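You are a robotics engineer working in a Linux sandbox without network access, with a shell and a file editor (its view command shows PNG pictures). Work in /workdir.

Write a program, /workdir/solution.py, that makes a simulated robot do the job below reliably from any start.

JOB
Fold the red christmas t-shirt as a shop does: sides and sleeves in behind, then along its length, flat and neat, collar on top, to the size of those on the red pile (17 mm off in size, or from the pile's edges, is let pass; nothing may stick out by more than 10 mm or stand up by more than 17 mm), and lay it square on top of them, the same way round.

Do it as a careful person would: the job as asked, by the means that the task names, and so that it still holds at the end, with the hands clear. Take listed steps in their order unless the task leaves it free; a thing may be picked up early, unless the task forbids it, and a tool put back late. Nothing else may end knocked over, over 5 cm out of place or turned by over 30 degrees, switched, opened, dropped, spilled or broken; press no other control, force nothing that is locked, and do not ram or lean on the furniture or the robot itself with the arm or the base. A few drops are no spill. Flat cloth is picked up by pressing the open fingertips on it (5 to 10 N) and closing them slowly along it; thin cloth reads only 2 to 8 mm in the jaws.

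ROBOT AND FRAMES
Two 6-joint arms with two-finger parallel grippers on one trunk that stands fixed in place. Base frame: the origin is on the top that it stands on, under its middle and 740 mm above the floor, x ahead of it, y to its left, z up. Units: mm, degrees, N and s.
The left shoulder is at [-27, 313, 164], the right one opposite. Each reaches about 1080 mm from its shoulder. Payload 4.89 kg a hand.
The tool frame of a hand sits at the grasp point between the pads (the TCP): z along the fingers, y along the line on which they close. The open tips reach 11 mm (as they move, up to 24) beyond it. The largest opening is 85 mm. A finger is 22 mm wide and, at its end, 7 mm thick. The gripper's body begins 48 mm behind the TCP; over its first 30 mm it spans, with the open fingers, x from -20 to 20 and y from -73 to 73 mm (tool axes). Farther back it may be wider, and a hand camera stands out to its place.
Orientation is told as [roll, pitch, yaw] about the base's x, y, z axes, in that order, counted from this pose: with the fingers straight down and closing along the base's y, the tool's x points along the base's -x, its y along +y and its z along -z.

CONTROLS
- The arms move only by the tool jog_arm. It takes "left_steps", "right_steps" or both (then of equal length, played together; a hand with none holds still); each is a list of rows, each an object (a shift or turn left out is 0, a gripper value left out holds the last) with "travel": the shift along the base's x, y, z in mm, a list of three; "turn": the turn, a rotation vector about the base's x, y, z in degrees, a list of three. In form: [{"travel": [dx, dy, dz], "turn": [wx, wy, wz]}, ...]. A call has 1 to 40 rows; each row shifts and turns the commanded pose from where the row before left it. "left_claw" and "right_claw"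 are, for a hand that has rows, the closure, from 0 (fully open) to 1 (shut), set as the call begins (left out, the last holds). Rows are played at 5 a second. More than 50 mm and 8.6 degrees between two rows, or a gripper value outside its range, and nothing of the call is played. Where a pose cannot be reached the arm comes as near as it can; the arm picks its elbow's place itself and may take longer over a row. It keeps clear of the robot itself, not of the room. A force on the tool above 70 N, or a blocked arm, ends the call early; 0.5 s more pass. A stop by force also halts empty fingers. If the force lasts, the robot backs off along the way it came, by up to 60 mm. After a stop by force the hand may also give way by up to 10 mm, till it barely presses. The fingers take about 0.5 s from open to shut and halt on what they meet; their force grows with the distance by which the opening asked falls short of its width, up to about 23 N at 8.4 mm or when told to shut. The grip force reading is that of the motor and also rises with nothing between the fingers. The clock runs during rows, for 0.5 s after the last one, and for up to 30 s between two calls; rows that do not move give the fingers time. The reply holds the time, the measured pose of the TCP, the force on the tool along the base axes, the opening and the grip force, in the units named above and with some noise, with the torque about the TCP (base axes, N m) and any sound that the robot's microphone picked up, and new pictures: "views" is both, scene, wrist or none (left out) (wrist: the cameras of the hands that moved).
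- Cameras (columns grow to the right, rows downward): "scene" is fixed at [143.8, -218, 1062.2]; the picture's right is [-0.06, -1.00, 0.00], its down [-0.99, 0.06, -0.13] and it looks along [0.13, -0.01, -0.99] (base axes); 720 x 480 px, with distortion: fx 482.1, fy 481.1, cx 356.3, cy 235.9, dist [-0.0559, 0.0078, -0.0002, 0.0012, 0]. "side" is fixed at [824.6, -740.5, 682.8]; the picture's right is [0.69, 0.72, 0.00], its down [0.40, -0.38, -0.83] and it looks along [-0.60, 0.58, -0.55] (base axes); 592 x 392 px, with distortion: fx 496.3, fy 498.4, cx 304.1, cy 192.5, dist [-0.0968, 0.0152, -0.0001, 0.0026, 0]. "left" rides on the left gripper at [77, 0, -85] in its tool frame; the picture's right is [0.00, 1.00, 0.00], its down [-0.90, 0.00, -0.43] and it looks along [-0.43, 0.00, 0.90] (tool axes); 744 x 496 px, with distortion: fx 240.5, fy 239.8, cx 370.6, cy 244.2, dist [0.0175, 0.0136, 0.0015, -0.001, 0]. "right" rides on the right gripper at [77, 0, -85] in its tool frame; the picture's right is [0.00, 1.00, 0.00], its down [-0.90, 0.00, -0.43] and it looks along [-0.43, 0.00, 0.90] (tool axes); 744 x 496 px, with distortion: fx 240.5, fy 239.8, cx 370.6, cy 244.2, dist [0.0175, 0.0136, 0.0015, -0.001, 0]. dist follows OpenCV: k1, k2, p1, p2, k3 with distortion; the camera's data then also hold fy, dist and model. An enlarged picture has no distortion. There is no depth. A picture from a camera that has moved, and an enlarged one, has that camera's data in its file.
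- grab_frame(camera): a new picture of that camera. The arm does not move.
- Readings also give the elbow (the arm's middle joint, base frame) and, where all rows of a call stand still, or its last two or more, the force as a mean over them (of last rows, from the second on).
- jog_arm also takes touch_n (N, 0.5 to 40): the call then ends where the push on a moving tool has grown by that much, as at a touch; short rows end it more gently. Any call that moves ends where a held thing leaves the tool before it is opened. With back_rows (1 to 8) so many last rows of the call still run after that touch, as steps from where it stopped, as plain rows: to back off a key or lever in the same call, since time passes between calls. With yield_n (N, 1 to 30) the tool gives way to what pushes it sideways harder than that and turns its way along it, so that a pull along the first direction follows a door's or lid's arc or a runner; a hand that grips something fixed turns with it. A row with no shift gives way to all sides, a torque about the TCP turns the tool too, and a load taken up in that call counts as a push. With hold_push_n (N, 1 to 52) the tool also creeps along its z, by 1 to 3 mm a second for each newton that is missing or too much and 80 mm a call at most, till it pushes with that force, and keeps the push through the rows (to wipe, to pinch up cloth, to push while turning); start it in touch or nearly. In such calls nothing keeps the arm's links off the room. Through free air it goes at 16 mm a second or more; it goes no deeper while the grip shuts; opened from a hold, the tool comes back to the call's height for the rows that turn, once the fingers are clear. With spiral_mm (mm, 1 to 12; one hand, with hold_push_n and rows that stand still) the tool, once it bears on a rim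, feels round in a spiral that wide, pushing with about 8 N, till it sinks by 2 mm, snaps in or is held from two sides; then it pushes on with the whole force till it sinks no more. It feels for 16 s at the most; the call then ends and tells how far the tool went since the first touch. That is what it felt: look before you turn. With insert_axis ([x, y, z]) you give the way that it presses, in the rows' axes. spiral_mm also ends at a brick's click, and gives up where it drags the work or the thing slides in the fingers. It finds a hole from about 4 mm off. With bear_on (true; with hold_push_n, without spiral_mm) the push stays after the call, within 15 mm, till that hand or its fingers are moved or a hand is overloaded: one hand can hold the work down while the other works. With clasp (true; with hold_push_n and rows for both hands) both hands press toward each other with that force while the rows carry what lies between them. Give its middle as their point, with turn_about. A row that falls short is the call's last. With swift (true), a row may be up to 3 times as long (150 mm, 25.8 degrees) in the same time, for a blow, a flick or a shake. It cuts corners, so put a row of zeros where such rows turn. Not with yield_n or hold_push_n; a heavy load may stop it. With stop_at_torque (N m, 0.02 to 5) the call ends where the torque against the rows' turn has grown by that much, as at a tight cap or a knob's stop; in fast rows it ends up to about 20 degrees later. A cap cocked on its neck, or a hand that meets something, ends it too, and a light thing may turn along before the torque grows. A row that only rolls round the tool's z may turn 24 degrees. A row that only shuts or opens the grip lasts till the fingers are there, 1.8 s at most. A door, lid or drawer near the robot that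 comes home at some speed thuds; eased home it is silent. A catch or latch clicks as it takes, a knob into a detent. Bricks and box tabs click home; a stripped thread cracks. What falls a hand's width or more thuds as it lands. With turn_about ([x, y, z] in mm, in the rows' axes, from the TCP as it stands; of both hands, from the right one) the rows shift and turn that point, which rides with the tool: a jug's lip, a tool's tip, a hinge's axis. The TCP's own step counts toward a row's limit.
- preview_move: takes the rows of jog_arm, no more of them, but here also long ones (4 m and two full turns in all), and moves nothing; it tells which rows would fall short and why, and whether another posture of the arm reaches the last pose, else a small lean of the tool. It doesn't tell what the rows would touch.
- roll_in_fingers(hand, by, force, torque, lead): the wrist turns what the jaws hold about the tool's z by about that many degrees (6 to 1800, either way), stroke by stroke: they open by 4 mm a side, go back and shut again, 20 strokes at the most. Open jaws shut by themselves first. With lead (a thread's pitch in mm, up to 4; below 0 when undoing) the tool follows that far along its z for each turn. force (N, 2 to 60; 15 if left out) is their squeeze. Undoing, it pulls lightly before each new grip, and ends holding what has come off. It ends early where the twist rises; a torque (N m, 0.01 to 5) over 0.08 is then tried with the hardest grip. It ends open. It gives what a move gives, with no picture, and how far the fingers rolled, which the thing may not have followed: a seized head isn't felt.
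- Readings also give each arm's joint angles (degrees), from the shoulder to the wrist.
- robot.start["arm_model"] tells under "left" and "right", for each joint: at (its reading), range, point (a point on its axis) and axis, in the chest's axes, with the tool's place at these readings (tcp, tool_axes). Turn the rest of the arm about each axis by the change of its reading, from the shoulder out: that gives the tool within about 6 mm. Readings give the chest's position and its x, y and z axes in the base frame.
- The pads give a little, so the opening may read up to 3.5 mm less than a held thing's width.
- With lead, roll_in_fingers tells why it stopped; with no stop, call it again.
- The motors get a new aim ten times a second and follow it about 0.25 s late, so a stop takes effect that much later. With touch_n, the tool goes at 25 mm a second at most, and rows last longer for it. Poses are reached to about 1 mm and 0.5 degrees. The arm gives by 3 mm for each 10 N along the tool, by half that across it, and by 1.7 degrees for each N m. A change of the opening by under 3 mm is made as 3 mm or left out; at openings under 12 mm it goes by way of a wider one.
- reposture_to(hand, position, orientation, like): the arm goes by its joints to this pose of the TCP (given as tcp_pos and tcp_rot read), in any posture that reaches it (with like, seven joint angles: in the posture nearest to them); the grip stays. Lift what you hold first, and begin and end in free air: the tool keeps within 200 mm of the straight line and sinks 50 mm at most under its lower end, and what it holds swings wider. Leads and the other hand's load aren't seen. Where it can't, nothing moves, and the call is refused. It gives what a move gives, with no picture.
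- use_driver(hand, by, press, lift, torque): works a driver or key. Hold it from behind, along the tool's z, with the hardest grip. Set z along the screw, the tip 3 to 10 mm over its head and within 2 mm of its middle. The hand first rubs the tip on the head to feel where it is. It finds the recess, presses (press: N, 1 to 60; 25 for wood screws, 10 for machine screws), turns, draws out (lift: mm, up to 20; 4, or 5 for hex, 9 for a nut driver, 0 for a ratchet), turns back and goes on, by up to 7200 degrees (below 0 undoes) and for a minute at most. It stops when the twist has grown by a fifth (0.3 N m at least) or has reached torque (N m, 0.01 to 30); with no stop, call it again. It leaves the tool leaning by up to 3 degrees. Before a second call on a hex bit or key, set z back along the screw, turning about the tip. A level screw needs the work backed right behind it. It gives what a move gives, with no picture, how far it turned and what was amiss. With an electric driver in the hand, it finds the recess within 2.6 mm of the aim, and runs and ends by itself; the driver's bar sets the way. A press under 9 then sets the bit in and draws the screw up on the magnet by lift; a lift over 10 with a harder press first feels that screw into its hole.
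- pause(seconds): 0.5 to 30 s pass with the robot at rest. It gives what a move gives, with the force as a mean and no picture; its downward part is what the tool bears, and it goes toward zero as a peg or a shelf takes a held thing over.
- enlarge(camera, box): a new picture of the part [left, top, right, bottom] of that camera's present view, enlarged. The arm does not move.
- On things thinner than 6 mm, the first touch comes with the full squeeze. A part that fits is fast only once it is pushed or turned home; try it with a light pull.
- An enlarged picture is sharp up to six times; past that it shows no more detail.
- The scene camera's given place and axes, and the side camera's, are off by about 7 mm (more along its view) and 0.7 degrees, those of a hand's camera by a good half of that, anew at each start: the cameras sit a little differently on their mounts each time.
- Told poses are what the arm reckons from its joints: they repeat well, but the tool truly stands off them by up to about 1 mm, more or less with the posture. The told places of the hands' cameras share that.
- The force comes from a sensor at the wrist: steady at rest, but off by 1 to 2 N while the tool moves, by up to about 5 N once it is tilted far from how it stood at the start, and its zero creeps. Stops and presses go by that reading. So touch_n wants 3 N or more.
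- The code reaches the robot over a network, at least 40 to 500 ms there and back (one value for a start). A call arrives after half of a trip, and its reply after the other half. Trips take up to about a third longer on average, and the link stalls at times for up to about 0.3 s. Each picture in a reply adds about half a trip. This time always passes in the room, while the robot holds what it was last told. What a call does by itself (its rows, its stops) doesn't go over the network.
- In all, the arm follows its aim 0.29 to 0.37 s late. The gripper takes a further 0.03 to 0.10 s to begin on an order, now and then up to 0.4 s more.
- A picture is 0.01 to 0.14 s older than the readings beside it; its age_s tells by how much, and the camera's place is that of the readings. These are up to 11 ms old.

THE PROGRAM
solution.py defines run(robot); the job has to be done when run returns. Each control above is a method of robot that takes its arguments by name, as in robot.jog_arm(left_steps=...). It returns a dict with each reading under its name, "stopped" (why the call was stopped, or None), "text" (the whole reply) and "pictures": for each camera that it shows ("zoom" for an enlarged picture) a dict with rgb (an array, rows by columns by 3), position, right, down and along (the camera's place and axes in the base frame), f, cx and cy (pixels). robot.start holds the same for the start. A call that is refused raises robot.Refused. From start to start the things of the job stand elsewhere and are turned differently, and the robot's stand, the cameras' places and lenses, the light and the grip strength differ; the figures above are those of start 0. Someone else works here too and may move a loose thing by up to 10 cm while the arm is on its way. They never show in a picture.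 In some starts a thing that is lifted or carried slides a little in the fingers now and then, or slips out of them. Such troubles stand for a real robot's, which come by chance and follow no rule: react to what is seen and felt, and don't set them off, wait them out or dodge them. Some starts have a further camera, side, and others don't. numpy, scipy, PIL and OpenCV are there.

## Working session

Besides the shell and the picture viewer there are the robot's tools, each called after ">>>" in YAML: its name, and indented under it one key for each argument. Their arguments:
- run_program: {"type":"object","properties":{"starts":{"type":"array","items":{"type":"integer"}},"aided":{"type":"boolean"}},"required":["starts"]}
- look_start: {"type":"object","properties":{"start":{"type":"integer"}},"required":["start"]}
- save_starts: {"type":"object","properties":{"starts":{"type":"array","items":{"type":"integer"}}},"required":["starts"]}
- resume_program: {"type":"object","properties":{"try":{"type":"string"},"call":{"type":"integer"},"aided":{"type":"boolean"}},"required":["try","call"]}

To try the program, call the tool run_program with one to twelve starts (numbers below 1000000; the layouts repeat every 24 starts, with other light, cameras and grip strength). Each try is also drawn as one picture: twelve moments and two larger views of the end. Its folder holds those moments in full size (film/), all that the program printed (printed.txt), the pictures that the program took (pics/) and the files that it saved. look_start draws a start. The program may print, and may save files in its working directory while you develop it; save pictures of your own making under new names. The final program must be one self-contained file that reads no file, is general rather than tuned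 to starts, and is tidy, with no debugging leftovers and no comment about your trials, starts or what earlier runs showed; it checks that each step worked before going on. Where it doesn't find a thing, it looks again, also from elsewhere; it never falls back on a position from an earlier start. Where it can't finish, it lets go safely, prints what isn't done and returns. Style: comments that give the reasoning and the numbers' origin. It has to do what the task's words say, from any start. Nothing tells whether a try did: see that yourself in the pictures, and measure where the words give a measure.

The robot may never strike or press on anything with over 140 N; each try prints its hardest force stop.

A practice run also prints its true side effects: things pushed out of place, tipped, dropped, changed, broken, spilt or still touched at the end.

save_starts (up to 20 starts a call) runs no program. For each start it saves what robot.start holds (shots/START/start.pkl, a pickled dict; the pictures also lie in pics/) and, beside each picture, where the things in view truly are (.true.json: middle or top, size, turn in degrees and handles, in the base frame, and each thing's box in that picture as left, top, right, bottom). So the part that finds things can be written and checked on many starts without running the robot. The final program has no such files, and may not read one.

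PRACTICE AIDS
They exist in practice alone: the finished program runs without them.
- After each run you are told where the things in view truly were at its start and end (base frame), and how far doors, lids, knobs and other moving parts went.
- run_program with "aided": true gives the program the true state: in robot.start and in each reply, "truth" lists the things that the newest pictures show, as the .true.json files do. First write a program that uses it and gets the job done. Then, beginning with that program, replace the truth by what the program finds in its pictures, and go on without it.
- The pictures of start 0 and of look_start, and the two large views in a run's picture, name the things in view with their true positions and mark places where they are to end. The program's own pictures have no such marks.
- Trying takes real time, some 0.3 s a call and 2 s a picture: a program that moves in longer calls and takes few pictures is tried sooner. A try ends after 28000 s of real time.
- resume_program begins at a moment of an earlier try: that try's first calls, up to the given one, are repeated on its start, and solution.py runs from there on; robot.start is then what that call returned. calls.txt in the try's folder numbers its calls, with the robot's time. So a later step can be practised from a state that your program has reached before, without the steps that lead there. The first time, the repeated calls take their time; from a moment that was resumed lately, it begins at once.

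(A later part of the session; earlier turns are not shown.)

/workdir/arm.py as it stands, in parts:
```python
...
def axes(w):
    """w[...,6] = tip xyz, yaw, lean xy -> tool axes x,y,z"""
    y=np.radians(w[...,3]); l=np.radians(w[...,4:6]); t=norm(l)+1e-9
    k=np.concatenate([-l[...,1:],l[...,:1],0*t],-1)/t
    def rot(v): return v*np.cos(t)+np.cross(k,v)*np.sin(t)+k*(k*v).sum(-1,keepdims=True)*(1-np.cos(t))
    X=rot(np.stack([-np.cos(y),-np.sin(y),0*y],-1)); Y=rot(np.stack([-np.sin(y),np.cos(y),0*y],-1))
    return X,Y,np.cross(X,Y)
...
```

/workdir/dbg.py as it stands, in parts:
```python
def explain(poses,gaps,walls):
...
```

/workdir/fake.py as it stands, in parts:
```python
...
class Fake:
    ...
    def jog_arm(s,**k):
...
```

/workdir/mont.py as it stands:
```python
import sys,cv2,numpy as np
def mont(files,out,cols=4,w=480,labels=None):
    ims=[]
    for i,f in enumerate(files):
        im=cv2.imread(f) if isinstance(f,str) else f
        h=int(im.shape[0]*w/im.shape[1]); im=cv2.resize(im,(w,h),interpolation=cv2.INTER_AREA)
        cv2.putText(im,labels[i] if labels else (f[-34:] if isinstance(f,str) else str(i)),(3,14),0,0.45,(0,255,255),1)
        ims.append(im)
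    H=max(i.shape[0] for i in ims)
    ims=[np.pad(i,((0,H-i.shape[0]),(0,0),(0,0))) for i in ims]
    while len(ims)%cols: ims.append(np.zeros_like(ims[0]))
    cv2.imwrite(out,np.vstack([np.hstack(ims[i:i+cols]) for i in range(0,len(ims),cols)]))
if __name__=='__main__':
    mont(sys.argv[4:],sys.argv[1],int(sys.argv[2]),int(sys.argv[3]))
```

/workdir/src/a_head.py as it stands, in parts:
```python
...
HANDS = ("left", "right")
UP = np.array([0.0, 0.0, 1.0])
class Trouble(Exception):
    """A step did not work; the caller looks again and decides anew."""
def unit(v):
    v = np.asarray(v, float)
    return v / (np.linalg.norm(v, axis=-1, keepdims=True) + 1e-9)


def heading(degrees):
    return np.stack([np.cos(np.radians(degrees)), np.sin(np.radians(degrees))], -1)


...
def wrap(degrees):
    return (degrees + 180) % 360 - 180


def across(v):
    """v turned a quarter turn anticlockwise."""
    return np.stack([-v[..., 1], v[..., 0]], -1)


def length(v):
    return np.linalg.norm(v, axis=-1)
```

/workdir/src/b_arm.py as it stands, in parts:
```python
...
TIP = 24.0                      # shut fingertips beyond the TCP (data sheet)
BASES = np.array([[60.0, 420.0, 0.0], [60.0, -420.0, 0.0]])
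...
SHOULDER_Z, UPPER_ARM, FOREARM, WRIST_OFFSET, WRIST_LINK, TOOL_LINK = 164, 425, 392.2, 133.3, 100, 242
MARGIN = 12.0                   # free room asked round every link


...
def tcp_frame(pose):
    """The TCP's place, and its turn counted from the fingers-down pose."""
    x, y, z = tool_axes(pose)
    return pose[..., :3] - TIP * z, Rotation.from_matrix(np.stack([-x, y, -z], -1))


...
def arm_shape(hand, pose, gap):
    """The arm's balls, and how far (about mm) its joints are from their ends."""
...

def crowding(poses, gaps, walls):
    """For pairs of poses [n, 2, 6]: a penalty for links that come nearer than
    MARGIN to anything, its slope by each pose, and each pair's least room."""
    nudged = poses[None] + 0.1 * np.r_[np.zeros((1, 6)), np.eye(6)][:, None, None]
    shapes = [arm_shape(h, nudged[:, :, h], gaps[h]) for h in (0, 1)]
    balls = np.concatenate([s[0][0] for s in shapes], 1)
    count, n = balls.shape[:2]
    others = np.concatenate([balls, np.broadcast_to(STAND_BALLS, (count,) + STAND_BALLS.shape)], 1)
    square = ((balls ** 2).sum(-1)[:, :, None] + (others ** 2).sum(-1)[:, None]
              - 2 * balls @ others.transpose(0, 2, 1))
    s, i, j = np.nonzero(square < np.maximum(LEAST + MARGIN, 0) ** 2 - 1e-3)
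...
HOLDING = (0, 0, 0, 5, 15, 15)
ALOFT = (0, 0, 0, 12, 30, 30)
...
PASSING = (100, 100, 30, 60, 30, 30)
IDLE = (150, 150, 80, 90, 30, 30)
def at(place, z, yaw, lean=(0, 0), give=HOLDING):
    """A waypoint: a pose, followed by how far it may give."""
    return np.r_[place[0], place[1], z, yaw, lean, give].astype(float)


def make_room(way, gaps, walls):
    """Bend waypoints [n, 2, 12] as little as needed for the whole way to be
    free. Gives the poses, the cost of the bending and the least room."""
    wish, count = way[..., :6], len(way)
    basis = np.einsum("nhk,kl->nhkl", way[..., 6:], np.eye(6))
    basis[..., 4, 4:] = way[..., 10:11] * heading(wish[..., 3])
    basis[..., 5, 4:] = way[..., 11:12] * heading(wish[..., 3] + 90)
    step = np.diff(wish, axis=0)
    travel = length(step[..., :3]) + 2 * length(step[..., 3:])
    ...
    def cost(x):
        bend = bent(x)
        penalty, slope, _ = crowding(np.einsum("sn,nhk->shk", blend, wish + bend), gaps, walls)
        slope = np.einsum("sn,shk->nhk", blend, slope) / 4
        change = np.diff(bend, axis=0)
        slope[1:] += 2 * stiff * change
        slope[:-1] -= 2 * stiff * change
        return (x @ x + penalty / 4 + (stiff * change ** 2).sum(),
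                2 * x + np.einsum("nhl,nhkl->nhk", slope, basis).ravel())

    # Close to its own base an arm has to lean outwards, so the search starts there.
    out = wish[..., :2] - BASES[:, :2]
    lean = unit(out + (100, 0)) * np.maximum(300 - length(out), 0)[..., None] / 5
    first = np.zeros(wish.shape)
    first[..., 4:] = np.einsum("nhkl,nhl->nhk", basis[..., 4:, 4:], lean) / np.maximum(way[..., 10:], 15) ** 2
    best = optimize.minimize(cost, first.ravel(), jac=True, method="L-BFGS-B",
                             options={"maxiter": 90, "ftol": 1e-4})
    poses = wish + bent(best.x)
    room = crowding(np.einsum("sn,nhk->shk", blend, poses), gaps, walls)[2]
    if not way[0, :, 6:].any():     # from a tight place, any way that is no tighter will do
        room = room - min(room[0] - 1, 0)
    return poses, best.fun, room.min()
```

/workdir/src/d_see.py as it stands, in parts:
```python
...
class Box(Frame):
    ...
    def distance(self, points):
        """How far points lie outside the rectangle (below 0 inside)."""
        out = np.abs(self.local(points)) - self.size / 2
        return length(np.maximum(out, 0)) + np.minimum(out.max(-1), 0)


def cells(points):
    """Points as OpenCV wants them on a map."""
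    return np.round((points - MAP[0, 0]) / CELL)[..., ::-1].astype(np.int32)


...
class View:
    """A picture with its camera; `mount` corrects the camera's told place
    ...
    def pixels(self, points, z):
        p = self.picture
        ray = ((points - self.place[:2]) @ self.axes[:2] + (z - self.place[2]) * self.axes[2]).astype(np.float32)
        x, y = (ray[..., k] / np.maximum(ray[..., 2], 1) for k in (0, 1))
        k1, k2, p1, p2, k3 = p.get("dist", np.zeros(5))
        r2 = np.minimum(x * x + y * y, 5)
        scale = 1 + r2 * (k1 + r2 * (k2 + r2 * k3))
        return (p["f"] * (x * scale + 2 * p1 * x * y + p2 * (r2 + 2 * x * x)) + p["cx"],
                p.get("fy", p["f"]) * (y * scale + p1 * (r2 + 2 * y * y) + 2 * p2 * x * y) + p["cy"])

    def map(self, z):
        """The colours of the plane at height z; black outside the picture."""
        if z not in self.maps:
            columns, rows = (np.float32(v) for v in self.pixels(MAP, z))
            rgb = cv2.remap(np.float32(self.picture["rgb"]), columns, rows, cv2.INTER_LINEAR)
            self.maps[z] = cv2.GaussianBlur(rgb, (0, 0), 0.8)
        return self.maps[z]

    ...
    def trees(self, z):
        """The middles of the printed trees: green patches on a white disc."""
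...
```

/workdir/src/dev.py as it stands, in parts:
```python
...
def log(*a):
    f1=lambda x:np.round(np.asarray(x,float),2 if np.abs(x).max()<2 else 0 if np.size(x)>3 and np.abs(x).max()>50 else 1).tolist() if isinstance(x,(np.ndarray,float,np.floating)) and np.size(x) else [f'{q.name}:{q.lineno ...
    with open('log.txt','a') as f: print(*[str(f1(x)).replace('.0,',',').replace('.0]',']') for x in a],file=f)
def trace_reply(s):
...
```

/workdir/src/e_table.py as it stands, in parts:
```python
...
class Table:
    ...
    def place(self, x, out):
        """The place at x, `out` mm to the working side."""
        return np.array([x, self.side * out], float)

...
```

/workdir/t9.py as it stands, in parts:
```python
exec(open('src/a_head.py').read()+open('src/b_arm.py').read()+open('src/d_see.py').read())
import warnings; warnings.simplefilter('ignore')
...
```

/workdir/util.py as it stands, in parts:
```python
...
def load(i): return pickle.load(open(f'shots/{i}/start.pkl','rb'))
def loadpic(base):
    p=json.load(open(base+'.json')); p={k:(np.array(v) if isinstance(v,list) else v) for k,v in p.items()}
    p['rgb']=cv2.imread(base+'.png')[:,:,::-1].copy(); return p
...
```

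```bash
cd /workdir && cat fake.py t2.py dbg.py | head -150; nproc; grep -n "preview" -r runs/011_start*/solution.py | head -3; python3 - <<'E'
import pickle,glob
for f in glob.glob('runs/011_start*/*.pkl')[:1]:
    d=pickle.load(open(f,'rb')); print(f,len(d))
    seen=set()
    import re
    for x in d:
        t=[y for y in x if isinstance(y,str)]
        k=re.sub(r'[-\d.]+','#',str(t))
        if k not in seen: seen.add(k); print(t)
        if len(seen)>8: break
E
```

```text
"""kinematic stand-in for the robot, to catch coding errors before a run"""
import numpy as np, pickle, copy
from scipy.spatial.transform import Rotation as Rot
class Fake:
    class Refused(Exception): pass
    def __init__(s,k):
        s.start=pickle.load(open(f'/workdir/shots/{k}/start.pkl','rb')); s.st={a:copy.deepcopy(b) for a,b in s.start.items() if a!='pictures'}; s.st['text']=''; s.st['stopped']=None
    def jog_arm(s,**k):
        for h in ('left','right'):
            rows=k.get(h+'_steps')
            if rows is None: continue
            assert 1<=len(rows)<=40
            p=np.array(s.st[h+'_tcp_pos'],float); R=Rot.from_euler('xyz',s.st[h+'_tcp_rot'],degrees=True)
            for r in (rows[:max(1,len(rows)//3)] if 'touch_n' in k else rows):
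                t=np.array(r.get('travel',[0,0,0])); w=np.array(r.get('turn',[0,0,0])); assert np.linalg.norm(t)<=50 and np.linalg.norm(w)<=8.6,(t,w)
                p=p+t; R=Rot.from_rotvec(w,degrees=True)*R
            s.st[h+'_tcp_pos']=p.tolist(); s.st[h+'_tcp_rot']=R.as_euler('xyz',degrees=True).tolist(); s.st[h+'_wrist_force']=[0,0,7 if p[2]<45 else 0]
            if h+'_claw' in k: assert 0<=k[h+'_claw']<=1; s.st[h+'_finger_gap']=max(3,round(85*(1-k[h+'_claw']),1))
        s.st['time_s']=round(s.st['time_s']+len(rows)*.2+.7,1)
        return dict(s.st)
    def grab_frame(s,camera): return dict(s.st,pictures=s.start['pictures'])
    def enlarge(s,**k): raise Exception('no')
"""dry run: kinematic robot, painted scene, scripted cloth"""
import sys,os,json,numpy as np
from fake import Fake
k=int(sys.argv[1]); os.makedirs(f'/tmp/f_start{k}',exist_ok=True); src=open('solution.py').read(); os.chdir(f'/tmp/f_start{k}'); open('log.txt','w'); os.system('rm -f s*.png')
exec(src); exec(open('/workdir/dbg.py').read())
for a in sys.argv[2:]: P[a.split('=')[0]]=float(a.split('=')[1])
PILES={0:(128,219,116),1:(194,184,114),2:(264,175,86),4:(217,195,62),5:(209,-223,-64),6:(308,364,91),7:(218,152,65),8:(145,-207,-95),9:(134,-227,-90),11:(197,-207,-83),13:(176,-175,-72),14:(251,-272,-74),16:(267,-276,-99),18:(90,-170,-90),19:(297,217,88),20:(264,-224,-70),21:(282,212,102),23:(264,-119,-109)}
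try: PILES.update({int(a):b for a,b in json.load(open('/workdir/piles.json')).items()})
except Exception: pass
FA=LAY in (0,1,2,3,4,6,7,12,19,21); END={4:408,13:553,9:606,10:606,15:602,17:605,18:606}.get(LAY,450 if FA else 657)
px,py,pa=PILES[LAY]; PF=Frame((px,py),heading(pa+90.))
R=Fake(LAY); R.start['pictures'].pop('side',None); t=json.load(open(f'/workdir/shots/{LAY}/pics/000_scene.true.json'))['things']; t=[q for q in t if 'christmas' in q['name']]
c=np.array(t[0]['centre'][:2]) if t else np.array([230,-130*np.sign(py)]); CL=[c+heading(np.arange(0,360,30.)+LAY*40)*np.array([130,80,90,95,85,80,120,80,90,95,85,80])[:,None]]
def grab(camera):
    p=dict(R.start['pictures'][camera]); T=Rotation.from_euler('xyz',R.st[camera+'_tcp_rot'],degrees=True).as_matrix()*[-1,1,-1]
    p.update(position=np.array(R.st[camera+'_tcp_pos'])+T@[77,0,-85],right=T@[0,1,0],down=T@unit([-.9,0,-.43]),along=T@unit([-.43,0,.9]))
    im=np.full((496,744,3),200,np.uint8); v=View(p)
    def poly(q,z,col):
        q=resampled(np.array(q,float)); cv2.fillPoly(im,[np.int32(np.stack(v.pixels(q,z),-1)*8)],col,cv2.LINE_AA,3)
    poly([(END,-500),(END+400,-500),(END+400,500),(END,500)],0,(150,160,190) if FA else (240,240,240))
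    for q in CL: poly(q,3,(160,40,50))
    poly(PF(*(FOLDED/2*[[-1,-1],[1,-1],[1,1],[-1,1]]).T),42,(160,40,50)); ring=heading(np.arange(0,360,10.))
    poly(PF(0,-45)+67*ring,42,(220,215,200)); poly(PF(0,-45)+25*ring,42,(40,130,70)); p['rgb']=im
    return dict(R.st,pictures={camera:p})
R.grab_frame=grab
def hook(cls,name,before=None,after=None):
    f=getattr(cls,name)
    def g(s,*a,**k):
        if before: before(s,*a)
        r=f(s,*a,**k)
        if after: after(s,r,*a)
        return r
    setattr(cls,name,g)
def tail(s,choice,*a):
    if not s.holding and len(choice.hands)==1:
        sg=-np.sign(py); b=(sg*PF(*(FOLDED/2*[[-1,-1],[1,-1],[1,1],[-1,1]]).T)[:,1]).max(); x=min(380,END-(100 if FA else 188))
        CL[:]=[np.array([(x,sg*(b+115)),(x+40,sg*(b+200)),(x+40,sg*(b+330)),(x-40,sg*(b+330)),(x-40,sg*(b+200))])]
hook(Arms,'pinch',tail)
def laid(s,r):
    f=Frame((min(END-45,s.table.wall-110,460),r[1]),(-1,0)); CL[:]=[f(*np.array([(160,0),(162,240),(215,290),(-215,290),(-162,240),(-160,0)],float).T)]
hook(Spreader,'lay_towards_robot',after=laid)
S={}
def flat(s,r,*a):
    CL[:]=[min(s.layouts,key=lambda f:length(f(0,210)-r))(*PATTERN.T)]; S['lo'],S['hi']=-999,999
hook(Spreader,'lay_by_hem',after=flat)
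def paint(f): CL[:]=[f(np.clip(PATTERN[:,0],S['lo'],S['hi']),PATTERN[:,1])]
def folded(s,r,sight,frame,side,line,pulls): S['hi' if side>0 else 'lo']=side*line; paint(r)
hook(Folder,'fold_side',after=folded); hook(Folder,'slide_in',after=lambda s,r,*a:paint(r))
def packet(s,r,*a): CL[:]=[r(np.clip(PATTERN[:,0],-93,93),np.maximum(PATTERN[:,1]-208,0))]
hook(Folder,'fold_length',after=packet)
run(R); L=[l.strip() for l in open('log.txt') if not l.startswith(' ')]
print(k,'t',R.st['time_s'],L[-1],[l[7:-2].replace(', ','').replace(' (','(') for l in L if l.startswith('choice')],*[l for l in L if l.startswith(('TROUBLE','layouts'))])
if any(l.startswith('EXC') for l in L): print(open('log.txt').read()[-900:])
def explain(poses,gaps,walls):
    out=[]
    names=['L'+n for n in BALL_LINK]+['R'+n for n in BALL_LINK]+['baseL']*3+['baseR']*3+['post']*6+['pole']*18
    for k,p in enumerate(poses):
        sh=[arm_shape(h,p[h],gaps[h]) for h in (0,1)]; b=np.r_[sh[0][0],sh[1][0]]; o=np.r_[b,STAND_BALLS]
        d=length(b[:,None]-o)-LEAST; i,j=np.unravel_index(d.argmin(),d.shape); w=[(d.min(),names[i]+'-'+names[j])]
        for h in (0,1): w.append((sh[h][1].min(),'LR'[h]+['far','near','roll','swing'][sh[h][1].argmin()]))
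        for n,off in walls: e=off-b@n-np.tile(BALL_RADIUS,2); w.append((e.min(),names[e.argmin()]+'-wall'))
        m=min(w); out.append(f"   {k} {np.round(p).astype(int).tolist()} {m[0]:.0f} {m[1]}")
    return '\n'.join(out)
_mr=make_room; HIST=[]
def make_room(way,gaps,walls):
    r=_mr(way,gaps,walls); HIST.append((r,list(gaps),walls)); return r
_ch=Arms.choose
def ch(s,*a,**k):
    HIST.clear(); c=None
    try:
        c=_ch(s,*a,**k); return c
    finally:
        if (c is None or c.cost>P.get('show',999)) and HIST:
            r,g,w=min(HIST,key=lambda h:h[0][1]); print(traceback.extract_stack()[-2].name,[(round(h[0][1]),round(h[0][2])) for h in HIST]); print(explain(r[0],g,w))
Arms.choose=ch
_mv=Arms.move
def mv(s,*a,**k):
    try: _mv(s,*a,**k)
    except Trouble: r,g,w=HIST[-1]; print(explain(r[0],g,w)); raise
Arms.move=mv
2
runs/011_start0/solution.py:163:        try: t=r.r.preview_move(**rows)['text']
runs/011_start1/solution.py:163:        try: t=r.r.preview_move(**rows)['text']
runs/011_start24/solution.py:163:        try: t=r.r.preview_move(**rows)['text']
runs/011_start25/survey.pkl 260
[np.str_('two'), "right hand would fall short: row 20, 21, 22, 23, 24, 25, 26, 27, 28, 29, 30, 31, 32, 33, 34, 35, 36, 37, 38 (row 20: the arm would meet the robot's body; short by 4.0 mm and 2.0 degrees; no clear posture reaches the last pose from here)"]
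[np.str_('post'), "left hand would fall short: row 32, 33, 34, 35, 36, 37, 38, 39 (row 32: the arm would meet the robot's body; short by 6.0 mm and 0.0 degrees; no clear posture reaches the last pose from here; it does with the tool turned by [-8.0, 12.0, -4.0] degrees about the base axes)"]
[np.str_('two'), 'every row is in reach']
[np.str_('two'), "left hand would fall short: row 23, 24, 31, 32, 33, 34, 36, 38 (row 23: the arm would meet the robot's body; short by 4.0 mm and 2.0 degrees; another posture of the arm reaches the last pose)\nright hand would fall short: row 24, 25, 26, 27, 28, 29, 30, 31, 32, 33, 34, 35, 36, 37, 38, 39 (row 24: the arm would meet the other arm; short by 15.0 mm and 1.0 degrees; no clear posture reaches the last pose from here)"]
[np.str_('post'), 'left hand would fall short: row 30, 31, 32, 33, 34, 35, 36, 37, 38, 39 (row 30: the arm would meet the other arm; short by 9.0 mm and 1.0 degrees; no clear posture reaches the last pose from here)']
[np.str_('base'), "left hand would fall short: row 27, 28, 29, 30, 31, 32, 33, 34, 35, 36 (row 27: the arm would meet the robot's body; short by 6.0 mm and 2.0 degrees; no clear posture reaches the last pose from here)"]
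[np.str_('two'), 'right hand would fall short: row 26 (row 26: the arm would meet the other arm; short by 8.0 mm and 2.0 degrees; another posture of the arm reaches the last pose)']
[np.str_('post'), "left hand would fall short: row 25, 26, 27, 28, 29, 30, 31, 32, 33, 34, 35, 36, 37, 38, 39 (row 25: the arm would meet the robot's body; short by 14.0 mm and 2.0 degrees; another posture of the arm reaches the last pose)"]
[np.str_('two'), "right hand would fall short: row 29, 30, 31, 32, 33, 34, 35, 36, 37 (row 29: the arm would meet the robot's body; short by 4.0 mm and 1.0 degrees; no clear posture reaches the last pose from here; it does with the tool turned by [-14.0, -4.0, -5.0] degrees about the base axes)"]
```

```bash
cd /workdir && grep -B14 -A3 "leant" runs/013_start9/log.txt | grep -v "^    T" | cut -c1-200; grep -h -E "^(layouts|end|hem)" runs/013_start*/log.txt; grep -l leant runs/01[23]_*/log.txt; ls runs/013_start9/film
```

```text
choice 2.1 (1, 0) 8
choice 9.5 (1, 0) 3
hem -66.8 113.2 5 (1, 0) [312, -100] [0.18, 0.98]
   pinch/press 293.6 | [368,160,0,-124,1,1] F[-1,0,2] 30.4/0 | [156,-107,1,-120,2,-2] F[-1,-1,4] 30.4/0
   pinch/press 294.6 | [368,160,-1,-124,1,1] F[-1,0,5] 30.4/1 | [156,-107,0,-120,2,-2] F[-1,-1,5] 30.4/0
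   lay_by_hem/pinch 296.4 | [368,160,0,-124,1,1] F[-2,0,4] 3.9/8 | [156,-107,1,-120,2,-2] F[0,0,3] 3.9/10
   lay_by_hem/follow 302.4 | [265,399,440,-11,19,-30] F[-2,0,2] 3.7/7 | [531,325,440,-11,-9,-29] F[0,-1,-1] 3.7/8
   lay_by_hem/stretch 304.6 | [232,408,440,-11,23,-30] F[-1,-1,2] 3.7/7 | [565,316,440,-11,-15,-29] F[0,-1,-1] 3.7/8
   spread/lay_by_hem 310.0 | [150,-55,8,-11,1,-8] F[-1,1,1] 3.7/7 | [474,-145,8,-11,-2,-8] F[0,1,2] 3.7/8
    ! ['the right forearm leant on something, up to 20 N']
   lay_by_hem/release 311.2 | [150,-55,8,-11,1,-8] F[-1,0,1] 24.8/0 | [474,-145,8,-11,-2,-8] F[0,0,0] 24.8/0
end 453.0 0.18
layouts [275, 70.9] [275, 70.9] [0.21, -0.98]
hem 101.8 -78.2 5 (1, 0) [275, 70.9] [0.21, -0.98]
hem -0.9 -180.9 1000 (1, 0) [275, 70.9] [0.21, -0.98]
end 451.5 0.18
layouts [273.5, 44.9] [273.5, 44.9] [0.21, -0.98]
end 663.0 0.01
layouts [330, -81.3] [330, -81.3] [0.17, 0.98]
end 555.0 0.01
layouts [267, -36.5] [267, -36.5] [0.18, 0.98]
hem 84.8 -95.2 5 (0, 1) [267, -36.5] [0.18, 0.98]
end 654.0 0.01
layouts [330, -100] [330, -100] [0.17, 0.98]
end 652.5 0.01
layouts [330, -100] [330, -100] [0.17, 0.98]
end 450.0 0.17
layouts [272, 100] [272, 100] [0.21, -0.98]
hem 105.1 -74.9 5 (1, 0) [272, 100] [0.21, -0.98]
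hem -4.1 175.9 1000 (0, 1) [272, 100] [0.21, -0.98]
end 451.5 0.17
layouts [273.5, 59.6] [273.5, 59.6] [0.21, -0.98]
hem -73.9 106.1 5 (0, 1) [273.5, 59.6] [0.21, -0.98]
end 657.0 0.01
layouts [330, -79.1] [330, -79.1] [0.17, 0.98]
hem -100.9 79.1 5 (1, 0) [330, -79.1] [0.17, 0.98]
end 456.0 0.16
layouts [278, 100] [278, 100] [0.21, -0.98]
end 661.5 0.0
end 600.0 0.01
layouts [312, -100] [312, -100] [0.18, 0.98]
hem -66.8 113.2 5 (1, 0) [312, -100] [0.18, 0.98]
runs/012_start19/log.txt
runs/012_start30/log.txt
runs/012_start6/log.txt
runs/013_start9/log.txt
00_0s.png
01_22s.png
02_51s.png
03_67s.png
04_87s.png
05_109s.png
06_142s.png
07_173s.png
08_210s.png
09_257s.png
10_310s.png
11_347s.png
```

```bash
cd /workdir && for s in 19 30 6; do grep -B1 "leant" runs/012_start$s/log.txt | cut -c1-250; done; cat > t12.py <<'E'
exec(''.join(open(f'src/{f}.py').read() for f in ('a_head','b_arm','c_move')))
exec(open('dbg.py').read().split('_mr=')[0])
W=[(np.array([1.,0,0]),592),(np.array([-1.,0,0]),205)]
print(explain(np.array([[[232,408,440,-11,23,-30],[565,316,440,-11,-15,-29]],[[265,399,440,-11,19,-30],[531,325,440,-11,-9,-29]]],float),[0,0],W))
W=[(np.array([1.,0,0]),547),(np.array([-1.,0,0]),205)]
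print(explain(np.array([[[520,381,440,-11,-11,-18],[187,470,440,-11,1,-50]]],float),[0,0],W))
W=[(np.array([1.,0,0]),2000),(np.array([-1.,0,0]),205)]
print(explain(np.array([[[242,-439,440,12,2,30],[507,-360,440,12,0,-2]],[[201,-370,440,14,4,36],[545,-348,440,178,-8,38]],[[390,420,260,0,0,0],[161,-327,11,153,30,-3]],[[422,259,274,-3,-5,-27],[156,286,6,30,15,3]],[[390,420,260,-75,0,0],[218,-180,228,0,23,4]],[[390,420,260,-80,0,0],[194,-355,238,-92,12,-22]]],float),[45,45],W))
E
python3 t12.py
```

```text
   side_fold/follow 79.1 | [171,53,9,-90,0,0] F[-3,-7,0] 2.7/37 | [269,-222,9,-90,2,8] F[2,8,0] 3.2/36 top 46.0
    ! ['the right upper arm leant on something, up to 27 N', 'stopped in row 10 (right hand): the arm was blocked (upper arm on something outside); the commanded pose is now the measured one']
   hem_lay/follow 58.1 | [511,-256,440,-171,-14,13] F[2,-1,-1] 3.6/32 | [246,-298,440,9,15,6] F[0,1,1] 4.0/7 top 110.0
    ! ['the left upper arm leant on something, up to 39 N', 'hardest press of base, trunk or arm so far: 37 N', 'stopped in row 5 (left hand): the arm was blocked (upper arm on something outside); the commanded pose is now the measured one']
   look/travel 64.5 | [433,17,380,0,15,0] F[0,0,0] 85.1/0 | [390,-420,260,99,0,0] F[0,0,0] 25.3/0 top 38.0
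    ! ['the left upper arm leant on something, up to 29 N', 'stopped in row 4 (left hand): the arm was blocked (upper arm on something outside); the commanded pose is now the measured one']
   0 [[232, 408, 440, -11, 23, -30], [565, 316, 440, -11, -15, -29]] 11 Rwrist1-wall
   1 [[265, 399, 440, -11, 19, -30], [531, 325, 440, -11, -9, -29]] 13 Rfar
   0 [[520, 381, 440, -11, -11, -18], [187, 470, 440, -11, 1, -50]] 10 Lforearm-Rwrist3
   0 [[242, -439, 440, 12, 2, 30], [507, -360, 440, 12, 0, -2]] 12 Lwrist3-Rforearm
   1 [[201, -370, 440, 14, 4, 36], [545, -348, 440, 178, -8, 38]] 4 Lknuckles-Rforearm
   2 [[390, 420, 260, 0, 0, 0], [161, -327, 11, 153, 30, -3]] 9 Rfinger-baseR
   3 [[422, 259, 274, -3, -5, -27], [156, 286, 6, 30, 15, 3]] 6 Lshoulder-Rcamera
   4 [[390, 420, 260, -75, 0, 0], [218, -180, 228, 0, 23, 4]] 14 Rupper-wall
   5 [[390, 420, 260, -80, 0, 0], [194, -355, 238, -92, 12, -22]] -1 Rfinger-Rshoulder
```

```bash
cd /workdir && for s in 0 1 2 6 9 11 13 14 16 19 20; do grep -E "^(calib|pile)" runs/013_start$s/log.txt | head -2 | cut -c1-260; done; grep -n "calib" -A12 runs/013_start20/solution.py | grep -n -E "log|misfit" | head
```

```text
calib 2 [180, 245, 40, 1, -0, -0, -0, -0, -0, 0, 0, 0, 0, 0, 0] [0.47, 0.24, -0.52, -0.63]
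pile [129.7, 219.1] -243.6 [179.9, 214.7] 39.9 [179.1, 243.8] [0.1, -55.1]
calib 8 [247, 207, 39, 0, 0, -0, 0, -0, 0, 0, 0, 0, -0, 0, 0] [-0.37, 0.08, 0.74, -0.17, -0.1, 0.87, 0.22, 0.34, -0.13, -0.44, 0.36, 0.09, 0.42, 0.09, -0.16, 0.22]
pile [197.5, 185.1] -247.5 [174.5, 207] 39.4 [246.6, 206.4] [0.9, -53.5]
calib 8 [318, 170, 40, -1, -0, 0, 0, -0, -0, -1, 0, 0, -0, 0, -0] [0.8, 0.1, 2.6, 1.3, -2.2, 1.3, -1.3, 3.9, -0.8, 2.8, -0.9, 3.8, 0.4, -0.9, 1.8, 0.8]
pile [264.3, 174.7] 86.6 [178, 212.6] 40.1 [316.5, 173.1] [1.5, -52.2]
calib 8 [363, 365, 40, -0, -0, -0, 0, -0, -0, -0, 0, -0, 0, -0, -0] [0.3, -1.3, -0.6, -2.1, 0.5, -4, -1.4, -2.4, -1.4, 0.3, -2.1, 0.3, 0.1, 0.4, -0.3, 2.3]
pile [315.3, 362.8] -269.6 [175.3, 208.4] 40.0 [367.3, 365.4] [2.2, -52]
calib 2 [86, -222, 40, 0, 0, 0, -0, 0, 0, -0, -0, -0, -0, -0, -0] [4.5, 3.4, -3.2, 1.8]
pile [141, -227] -90.0 [175.4, 214.4] 40.0 [81.3, -226.9] [-0.2, -59.7]
calib 3 [143, -216, 40, 0, -0, -0, -0, -0, 0, 0, -0, -0, 0, -0, -0] [-0.7, 0.2, -3.8, -0.4, -3.8, -4.8]
pile [205.4, -204.4] -82.5 [179.3, 219] 40.0 [144.2, -212.1] [-0.3, -61.7]
calib 5 [121, -194, 40, 1, -0, 0, -0, -0, -0, 0, -0, -0, 0, 0, 0] [1.32, 0.56, -0.39, -0.95, -0.73, 0.61, -0.73, 0.65, 0.54, 1.13]
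pile [177.6, -174.5] -71.2 [175.9, 215.6] 40.0 [121.3, -193.7] [0.1, -59.5]
calib 2 [196, -288, 40, -0, -0, 0, 0, -0, -0, 0, 0, -0, -0, 0, 0] [0.47, -0.15, -0.11, -0.91]
pile [255.4, -270.5] -73.6 [180.2, 220] 40.0 [198.1, -288.6] [1.2, -60.1]
calib 5 [210, -267, 40, -0, -0, -0, -0, 0, -0, 0, -0, -0, 0, 0, 0] [0.8, 1.4, 0.4, -0.1, -0.6, 2, -0.6, -0.4, 0.7, 0]
pile [270.7, -274.5] -99.1 [180.1, 219.1] 40.0 [212.6, -266.9] [1.6, -58.5]
calib 8 [352, 214, 41, -0, -0, -0, 0, -0, -0, 0, 0, -0, 0, 0, 0] [0.39, 0.47, 0.14, 1.2, -1.11, 1.62, 0.18, 1.6, 0.18, 1.29, -0.4, 0.42, -0.14, -0.69, 1.27, -0.82]
pile [297.9, 214.7] 88.2 [181.9, 216.2] 40.9 [351, 215] [1.9, -53.1]
calib 6 [209, -242, 40, 0, 0, -0, -0, 0, 0, 0, 0, -0, -0, 1, 0] [0.5, 0.5, -0.5, 0.1, 0.9, 0.4, -2.2, -2, 0.4, 0.2, -0.3, 0.9]
pile [266.5, -220.7] -69.7 [178.9, 217.4] 40.0 [210.1, -241.6] [0.1, -60.1]
29:850:        log("calib", len(sights), best, misfit(best)[:2 * len(sights)] / 2)  # DEV
```

```bash
cd /workdir && python3 - <<'E'
s=open('src/d_see.py').read()
s=s.replace("ray = ((points - self.place[:2]) @ self.axes[:2] + (z - self.place[2]) * self.axes[2]).astype(np.float32)","ray = (points - self.place[:2]) @ self.axes[:2] + (z - self.place[2]) * self.axes[2]")
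open('src/d_see.py','w').write(s)
E
cat > t13.py <<'E'
exec(''.join(open(f'src/{f}.py').read() for f in ('a_head','b_arm','c_move','d_see')))
import sys,glob,re,json,time
from util import loadpic
from mont import mont
ims=[];L=[]
for k in (0,14,9,11,2,6,20):
    d=f'runs/013_start{k}'; log=open(d+'/log.txt').read()
    v=[float(x) for x in re.findall(r'-?[\d.]+',re.search(r'calib \d+ (\[.*?\])',log)[1])]; tree=np.array(v[:2])
    n=log.split('calib ')[0].count('calibrate/look')
    F=sorted(f for f in glob.glob(f'{d}/pics/*t.png') if '/000_' not in f)[2:10]
    S=[]
    for f in F:
        p=loadpic(f[:-4]); view=View(p); h=int('right' in f)
        T=[t for t in view.trees(40.) if length(t-tree)<30]
        j,i=cells(tree); ims.append(np.uint8(view.map(40.))[i-50:i+50,j-50:j+50,::-1].copy()); L.append(f'{k} {len(T)}')
        S+=[(h,p,np.array(view.pixels(t,40.))) for t in T]
    def misfit(x):
        m=x[3:].reshape(2,6)
        return np.concatenate([(View(p,m[h]).pixels(x[:2],x[2])-px)/.5 for h,p,px in S]+[(x[:3]-st[:3])/30,(m/[3,3,3,.3,.3,.3]).ravel()])
    st=np.r_[tree,40,np.zeros(12)]; b=optimize.least_squares(misfit,st,loss='soft_l1',f_scale=2).x
    print(k,len(S),np.round(b,1).tolist(),np.round(misfit(b)[:2*len(S)]/2,1).tolist())
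mont(ims,'v/m.png',16,120,L)
E
python3 t13.py
```

```text
0 6 [179.5, 243.6, 33.5, -0.3, 1.1, 0.1, -0.1, -0.0, 0.0, -2.1, 1.1, 0.3, -0.3, 0.0, 0.0] [-0.2, -0.1, -0.1, -0.0, 0.3, 0.3, -0.2, -0.2, -0.1, 0.0, 0.3, 0.1]
14 6 [198.7, -281.2, 37.6, 8.7, -0.3, 0.9, -0.7, -0.1, 0.0, 8.2, 2.2, -3.1, -0.3, -0.1, 0.2] [-0.1, 0.4, 1.3, -1.2, -1.1, 0.9, 0.4, -0.1, -4.8, 1.2, 0.6, -0.4]
9 6 [78.8, -227.1, 35.3, 3.4, -1.7, -1.4, -0.3, -0.0, 0.2, 0.6, -0.1, -0.2, 0.1, 0.0, -0.1] [-0.2, 1.3, 0.2, -0.5, 0.4, 0.2, -0.1, -0.2, -0.3, -0.1, 0.0, -0.1]
11 7 [138.7, -213.6, 40.4, 1.1, 1.3, 2.0, -0.2, 0.1, 0.2, -2.5, -3.2, -2.0, 0.2, -0.1, 0.0] [-0.0, 0.1, -0.1, -0.1, 0.1, 0.2, -0.3, -0.1, 0.1, 0.1, 0.2, -0.1, 0.1, -0.1]
2 8 [320.5, 172.3, 35.6, -0.9, 3.7, 0.8, -0.0, -0.2, -0.0, 1.2, 1.1, 0.3, -0.2, -0.1, -0.0] [-0.5, -0.8, 0.2, 0.0, -0.3, 0.3, 0.3, 0.3, -0.2, -0.0, -0.2, 0.1, 0.9, -0.5, -0.3, 0.6]
6 8 [364.3, 364.2, 38.5, -3.1, -2.9, -0.8, 0.0, -0.2, -0.1, -1.8, 1.3, 0.5, -0.1, -0.2, -0.1] [-0.0, 0.0, -0.3, 0.0, 0.5, -0.4, -0.3, 0.4, -0.1, 0.0, 0.2, 0.1, -0.1, -0.0, -0.2, -0.0]
20 8 [209.3, -242.9, 31.3, -0.7, 0.7, 0.3, -0.1, 0.4, 0.1, 2.8, 0.1, -0.1, -0.3, -0.1, 0.0] [0.1, 0.1, -0.7, -0.2, 0.3, 0.5, 0.5, -0.3, -6.3, 1.7, 0.1, -0.1, 0.4, -0.4, 0.6, -0.2]
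```

View /workdir/v/m.png

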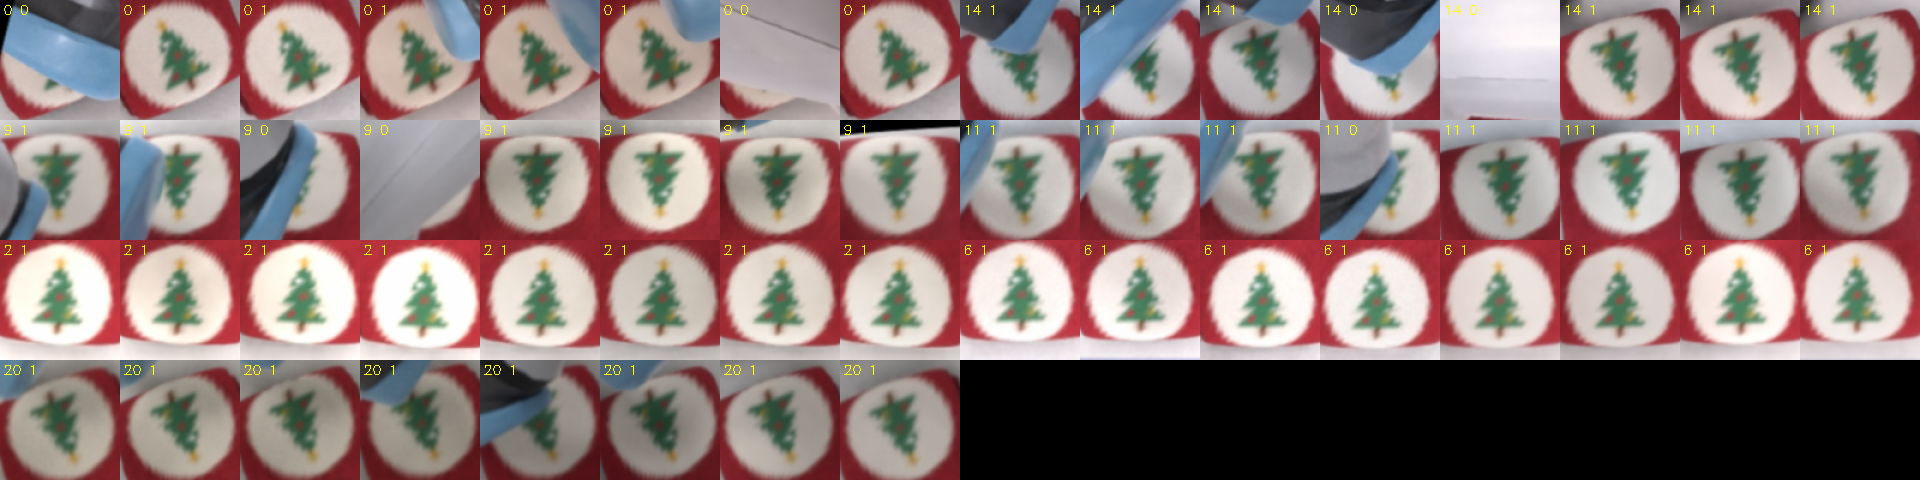

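```bash
cd /workdir && python3 - <<'E'
import re
s=open('src/b_arm.py').read()
s=s.replace('''MARGIN = 12.0                   # free room asked round every link
''','')
s=s.replace('''def crowding(poses, gaps, walls):
    """For pairs of poses [n, 2, 6]: a penalty for links that come nearer than
    MARGIN to anything''','''def crowding(poses, gaps, walls, margin):
    """For pairs of poses [n, 2, 6]: a penalty for links that come nearer than
    the margin to anything''')
s=s.replace('MARGIN','margin')
s=s.replace('def make_room(way, gaps, walls):','def make_room(way, gaps, walls, margin=14.0):')
s=s.replace('blend, wish + bend), gaps, walls)','blend, wish + bend), gaps, walls, margin)')
s=s.replace('blend, poses), gaps, walls)[2]','blend, poses), gaps, walls, margin)[2]')
s=s.replace('''    best = optimize.minimize(cost, first.ravel(), jac=True, method="L-BFGS-B",
''','''    first = min(first.ravel(), 0 * first.ravel(), key=lambda x: cost(x)[0])
    best = optimize.minimize(cost, first, jac=True, method="L-BFGS-B",
''')
open('src/b_arm.py','w').write(s)
E
cat > src/c_move.py <<'E'
# ---------------------------------------------------------------------------
# Moving the arms
# ---------------------------------------------------------------------------

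OPEN = 85.0                     # the largest opening
CLEAR = 90.0                    # fingertips this high pass over any heap of one shirt
Choice = namedtuple("Choice", "cost way hands gap")


def parked(hand, yaw=0.0):
    """Out of the way: ahead of the arm's own base and above all cloth."""
    return at((380, 1.1 * BASES[hand, 1]), 260, yaw, give=IDLE)


class Arms:
    """Both arms, with the poses and openings that were last asked of them."""

    def __init__(self, robot):
        self.robot, self.reply = robot, robot.start
        self.poses, self.gaps, self.holding, self.walls = np.zeros((2, 6)), [OPEN, OPEN], [], []
        self.read_back()

    def reading(self, hand, name):
        return np.asarray(self.reply[HANDS[hand] + "_" + name], float)

    def read_back(self):
        """Take the measured poses for the commanded ones."""
        for hand in (0, 1):
            turn = Rotation.from_euler("xyz", self.reading(hand, "tcp_rot"), degrees=True)
            back = turn.apply(UP)
            lean = unit(back[:2]) * np.degrees(np.arccos(min(back[2], 1)))
            yaw = (Rotation.from_rotvec([*across(lean), 0], degrees=True).inv() * turn).as_rotvec(degrees=True)[2]
            yaw = self.poses[hand, 3] + wrap(yaw - self.poses[hand, 3])
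            self.poses[hand] = np.r_[self.reading(hand, "tcp_pos") - TIP * back, yaw, lean]

    def here(self, hand, shift=(0, 0, 0), give=HOLDING):
        return np.r_[self.poses[hand] + np.r_[shift, 0, 0, 0], give]

    def rows(self, poses, step, turn_step):
        """Both hands' rows from here through pairs of poses."""
        rows, frames = [[], []], [tcp_frame(p) for p in self.poses]
        for start, end in zip([self.poses] + list(poses), poses):
            change = end - start
            turn = np.abs(change[:, 3]) + length(change[:, 4:])
            count = int(np.ceil(max((length(change[:, :3]) + 0.45 * turn).max() / step, turn.max() / turn_step) - 0.01))
            for k in range(1, count + 1):
                for hand in (0, 1):
                    place, rot = tcp_frame(start[hand] + change[hand] * k / count)
                    rows[hand].append({"travel": (place - frames[hand][0]).tolist(),
                                       "turn": (rot * frames[hand][1].inv()).as_rotvec(degrees=True).tolist()})
                    frames[hand] = place, rot
        return rows

    def in_reach(self, poses):
        """Whether the robot's own check passes the way too."""
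        for coarse in (1, 1.5, 2, 3, 5):
            left, right = self.rows(poses, 45 * coarse, 10 * coarse)
            if len(left) <= 40:
                break
        text = self.robot.preview_move(left_steps=left, right_steps=right)["text"] if left else ""
        if "fall short" in text: log("    preview", text[:250])  # DEV
        return "fall short" not in text

    def plan(self, tracks):
        """A free way from here through {hand: waypoints}, and its cost. A hand
        without a track steps aside if it is empty and in the way."""
        count = len(next(iter(tracks.values())))
        way = []
        for hand in (0, 1):
            aside = HOLDING if hand in self.holding or self.poses[hand, 2] < CLEAR - 5 else (150, 150, 0, 90, 30, 30)
            way.append([self.here(hand, give=np.zeros(6))]
                       + list(tracks.get(hand, [self.here(hand, give=aside)] * count)))
        # The balls are only a likeness: where the robot objects, more room is left.
        for margin in (14, 26, 40):
            poses, cost, room = make_room(np.stack(way, 1), self.gaps, self.walls, margin)
            if room < 0:
                break
            if self.in_reach(poses[1:]):
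                return poses[1:], cost
        raise Trouble("there is no free way")

    def play(self, poses, step=45, gaps=(), rest=0, **options):
        """Go through pairs of poses, by at most `step` mm a row, with new
        openings {hand: gap}; then stand still for `rest` rows."""
        for hand in gaps:
            self.gaps[hand] = gaps[hand]
        rows = [some + [{}] * max(rest, not some) for some in self.rows(poses, step, 8)]
        self.poses = poses[-1].copy()
        for k in range(0, len(rows[0]), 40):
            for hand, name in enumerate(HANDS):
                options.update({name + "_steps": rows[hand][k:k + 40], name + "_claw": 1 - self.gaps[hand] / OPEN})
            self.reply = self.robot.jog_arm(**options)
            trace_reply(self)  # DEV
            if self.reply["stopped"] or "out of reach" in self.reply["text"]:
                aim = self.poses.copy()
                self.read_back()
                if "touch_n" in options and self.reply["stopped"]:
                    return
                # Falling short on the way does no harm if the hands got there in the end.
                if self.reply["stopped"] or k + 40 < len(rows[0]) or np.abs(self.poses - aim).max() > 4:
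                    raise Trouble("a move ended early: %s" % (self.reply["stopped"] or "out of reach"))

    def move(self, tracks, **options):
        self.play(self.plan(tracks)[0], **options)

    def shift(self, shifts, **options):
        """Short straight moves: {hand: [dx, dy, dz]}."""
        self.move({hand: [self.here(hand, shift)] for hand, shift in shifts.items()}, **options)

    def way_to(self, goals):
        """Poses by which empty hands go up, over and through {hand: waypoints};
        where that way is barred, they go higher or by their parking places."""
        rise = {h: self.here(h, (0, 0, max(0, CLEAR - self.poses[h, 2])), ALOFT) for h in goals}
        tries = []
        for detour in (0, 1, 2):
            tracks = {}
            for h, goal in goals.items():
                via = [np.r_[rise[h][:6] + (goal[0] - rise[h])[:6] * t, PASSING] for t in (1 / 3, 2 / 3)]
                for point in via:
                    point[2], point[8] = max(point[2], CLEAR + 20) + 120 * (detour == 1), 0
                    if detour == 2:
                        point[:3] = parked(h)[:3]
                tracks[h] = [rise[h], *via, *goal]
            try:
                tries.append(self.plan(tracks))
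            except Trouble:
                continue
            if tries[-1][1] < 20:
                break
        if not tries:
            raise Trouble("there is no free way")
        return min(tries, key=lambda found: found[1])[0]

    def choose(self, way, gap, orders=None):
        """Share out the tracks of a way [n, 1 or 2, 12] among the hands. The
        jaws close alike at yaws half a turn apart, so those are tried too.
        Gives the least strained Choice, its way bent to be free."""
        way, choices = np.array(way), []
        for order in orders or ([(0, 1), (1, 0)] if way.shape[1] == 2 else [(0,), (1,)]):
            turned = []
            for k, hand in enumerate(order):
                options = [way[:, k] + np.eye(12)[3] * 180 * n for n in range(-3, 4)]
                turned.append([t for t in options if arm_shape(hand, t[:, :6], gap)[1][:, 2].min() > -70])
            for tracks in itertools.product(*turned):
                pairs = np.array([[self.here(h) if h in self.holding else parked(h) for h in (0, 1)]] * len(way))
                pairs[:, order] = np.stack(tracks, 1)
                pairs[..., :6], cost, room = make_room(pairs, [gap, gap], self.walls)
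                if room >= 5:
                    cost += sum(abs(pairs[0, h, 3] - self.poses[h, 3]) for h in order) / 200
                    choices.append(Choice(cost, pairs, list(order), gap))
        if not choices:
            raise Trouble("the hands can't reach there")
        best = min(choices, key=lambda choice: choice.cost)
        log("choice", best.cost, best.hands, len(choices))  # DEV
        return best

    def press(self, choice, surface=0.0):
        """Press the fingertips on the cloth at the choice's first waypoints."""
        first, hands, gap = choice.way[0], choice.hands, choice.gap
        goals = {h: [np.r_[first[h, :2], CLEAR, first[h, 3:6], ALOFT], first[h]] for h in hands}
        for other in {0, 1} - set(hands) - set(self.holding):
            goals[other] = [first[other]] * 2
        for hand in hands:
            self.gaps[hand] = gap
        *over, last = self.way_to(goals)

        def down_to(z):
            target = last.copy()
            for h in hands:
                # A leaning fingertip (22 mm wide) touches with its corner, and
                # open fingers are shorter than shut ones by about gap^2 / 900.
                sideways, lengthways = np.abs(heading(last[h, 3] + np.array([0, 90])) @ np.radians(last[h, 4:]))
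                target[h, 2] = z + surface + 11 * sideways + (gap / 2 + 5) * lengthways - gap ** 2 / 900
            return target

        self.play([*over, down_to(30), down_to(8), down_to(0)])
        for _ in range(4):
            # The arm gives 0.3 mm a newton; 5 to 10 N are wanted.
            missing = np.array([7 - self.reading(h, "wrist_force")[2] for h in hands])
            if np.abs(missing).max() < 3.5:
                return
            target = self.poses.copy()
            target[hands, 2] -= 0.3 * missing
            self.play([target])

    def pinch(self, choice, surface=0.0):
        self.press(choice, surface)
        target = self.poses.copy()
        target[choice.hands, 2] += choice.gap ** 2 / 900
        self.holding += choice.hands
        self.play([target], gaps={h: 0.0 for h in choice.hands}, rest=1)
        self.check_hold()

    def check_hold(self):
        # Empty jaws read 0; two layers of this cloth read 1.5 mm or more.
        if any(self.reading(h, "finger_gap") < 0.5 for h in self.holding):
            raise Trouble("a hand holds no cloth")

    def follow(self, way, **options):
        """Carry the cloth through pairs of waypoints."""
        self.move(dict(enumerate(zip(*way))), **options)
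        self.check_hold()

    def stretch(self, most):
        """Draw the hands apart till the cloth is taut. Gives their distance."""
        apart = self.poses[0, :2] - self.poses[1, :2]
        shift = np.r_[unit(apart) * (most - length(apart)) / 2, 0]
        self.shift({0: shift, 1: -shift}, step=8, touch_n=3)
        self.read_back()
        self.check_hold()
        log("span", length(self.poses[0, :2] - self.poses[1, :2]))  # DEV
        return length(self.poses[0, :2] - self.poses[1, :2])

    def release(self, wipe=(0, 0), gap=30.0, rise=-2.0):
        """Open a little. The edge that was held stands between the jaws; a
        low stroke of the hands by `wipe` lays it down."""
        hands, self.holding = self.holding, []
        self.play([self.poses], gaps={h: gap for h in hands})
        if length(wipe):
            self.shift({h: (*wipe, rise) for h in hands}, step=12)
E
```

```text
(no output)
```

```bash
cd /workdir && python3 - <<'E'
import pickle,numpy as np
for d in pickle.load(open('v/sights013.pkl','rb')):
    if d['name'] in '0_5 19_7 2_5 20_5 13_7 16_5 9_5 0_4 19_6 20_4 9_3 9_6 14_6 16_6 14_5 13_5 14_3 13_3 16_3 11_3'.split():
        near=d['ends'][0][0]+15; far=min(d['end']-45,(d['end']-118 if d['end']>500 else 999),460); lz=min((338-(far-near))/.68,260)
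        print(d['name'],'near',near,'far',far,'lz %.0f'%lz,'ends y',[e[1] for e in d['ends']],d['T'][:,:2].astype(int).tolist())
E
```

```text
0_4 near 200.0 far 408.0 lz 191 ends y [np.float64(63.0), np.float64(-272.0)] [[116, -232], [206, -279], [385, -166], [191, 27]]
0_5 near 208.0 far 408.0 lz 203 ends y [np.float64(71.0), np.float64(-279.0)] [[377, 44], [384, -252], [201, -289], [192, 98]]
11_3 near 200.0 far 460 lz 115 ends y [np.float64(269.0), np.float64(-81.0)] [[250, 73], [170, -89], [182, -78], [227, 289]]
13_3 near 218.0 far 437.0 lz 175 ends y [np.float64(313.0), np.float64(-37.0)] [[243, 101], [204, -54], [179, -70], [206, 321]]
13_5 near 209.0 far 437.0 lz 162 ends y [np.float64(302.0), np.float64(-25.0)] [[344, 72], [149, -45], [176, -19], [185, 364]]
13_7 near 234.0 far 437.0 lz 199 ends y [np.float64(313.0), np.float64(-37.0)] [[423, 288], [415, -10], [217, -60], [238, 319]]
14_3 near 200.0 far 460 lz 115 ends y [np.float64(217.0), np.float64(-133.0)] [[274, 11], [186, -165], [168, -163], [191, 216]]
14_5 near 200.0 far 460 lz 115 ends y [np.float64(204.0), np.float64(-120.0)] [[371, 54], [219, 261], [259, 212], [179, -164]]
14_6 near 200.0 far 460 lz 115 ends y [np.float64(217.0), np.float64(-133.0)] [[210, -34], [193, -145], [409, -85], [183, 244]]
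16_3 near 200.0 far 460 lz 115 ends y [np.float64(202.0), np.float64(-148.0)] [[233, 9], [167, -167], [167, -147], [191, 205]]
16_5 near 200.0 far 460 lz 115 ends y [np.float64(195.0), np.float64(-142.0)] [[358, -182], [410, 73], [188, 237], [161, -156]]
16_6 near 200.0 far 460 lz 115 ends y [np.float64(202.0), np.float64(-148.0)] [[137, -157], [295, -14], [188, 237], [374, -154]]
19_6 near 200.0 far 405.0 lz 196 ends y [np.float64(97.0), np.float64(-246.0)] [[125, -182], [197, -288], [415, -163], [183, 110]]
19_7 near 200.0 far 405.0 lz 196 ends y [np.float64(99.0), np.float64(-249.0)] [[405, 63], [391, -229], [206, -247], [194, 136]]
2_5 near 226.0 far 406.5 lz 232 ends y [np.float64(60.0), np.float64(-290.0)] [[322, -260], [373, 2], [222, 65], [227, -320]]
20_4 near 212.0 far 460 lz 132 ends y [np.float64(271.0), np.float64(-79.0)] [[125, 115], [230, 274], [426, 197], [209, -82]]
20_5 near 201.0 far 460 lz 116 ends y [np.float64(271.0), np.float64(-79.0)] [[472, -53], [466, 262], [188, 302], [158, -118]]
9_3 near 200.0 far 460 lz 115 ends y [np.float64(231.0), np.float64(-119.0)] [[230, 39], [175, -116], [429, -31], [186, 232]]
9_5 near 200.0 far 460 lz 115 ends y [np.float64(231.0), np.float64(-119.0)] [[456, 198], [468, -87], [185, -130], [197, 233]]
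9_6 near 200.0 far 460 lz 115 ends y [np.float64(231.0), np.float64(-119.0)] [[311, 30], [181, -122], [451, -23], [200, 261]]
```

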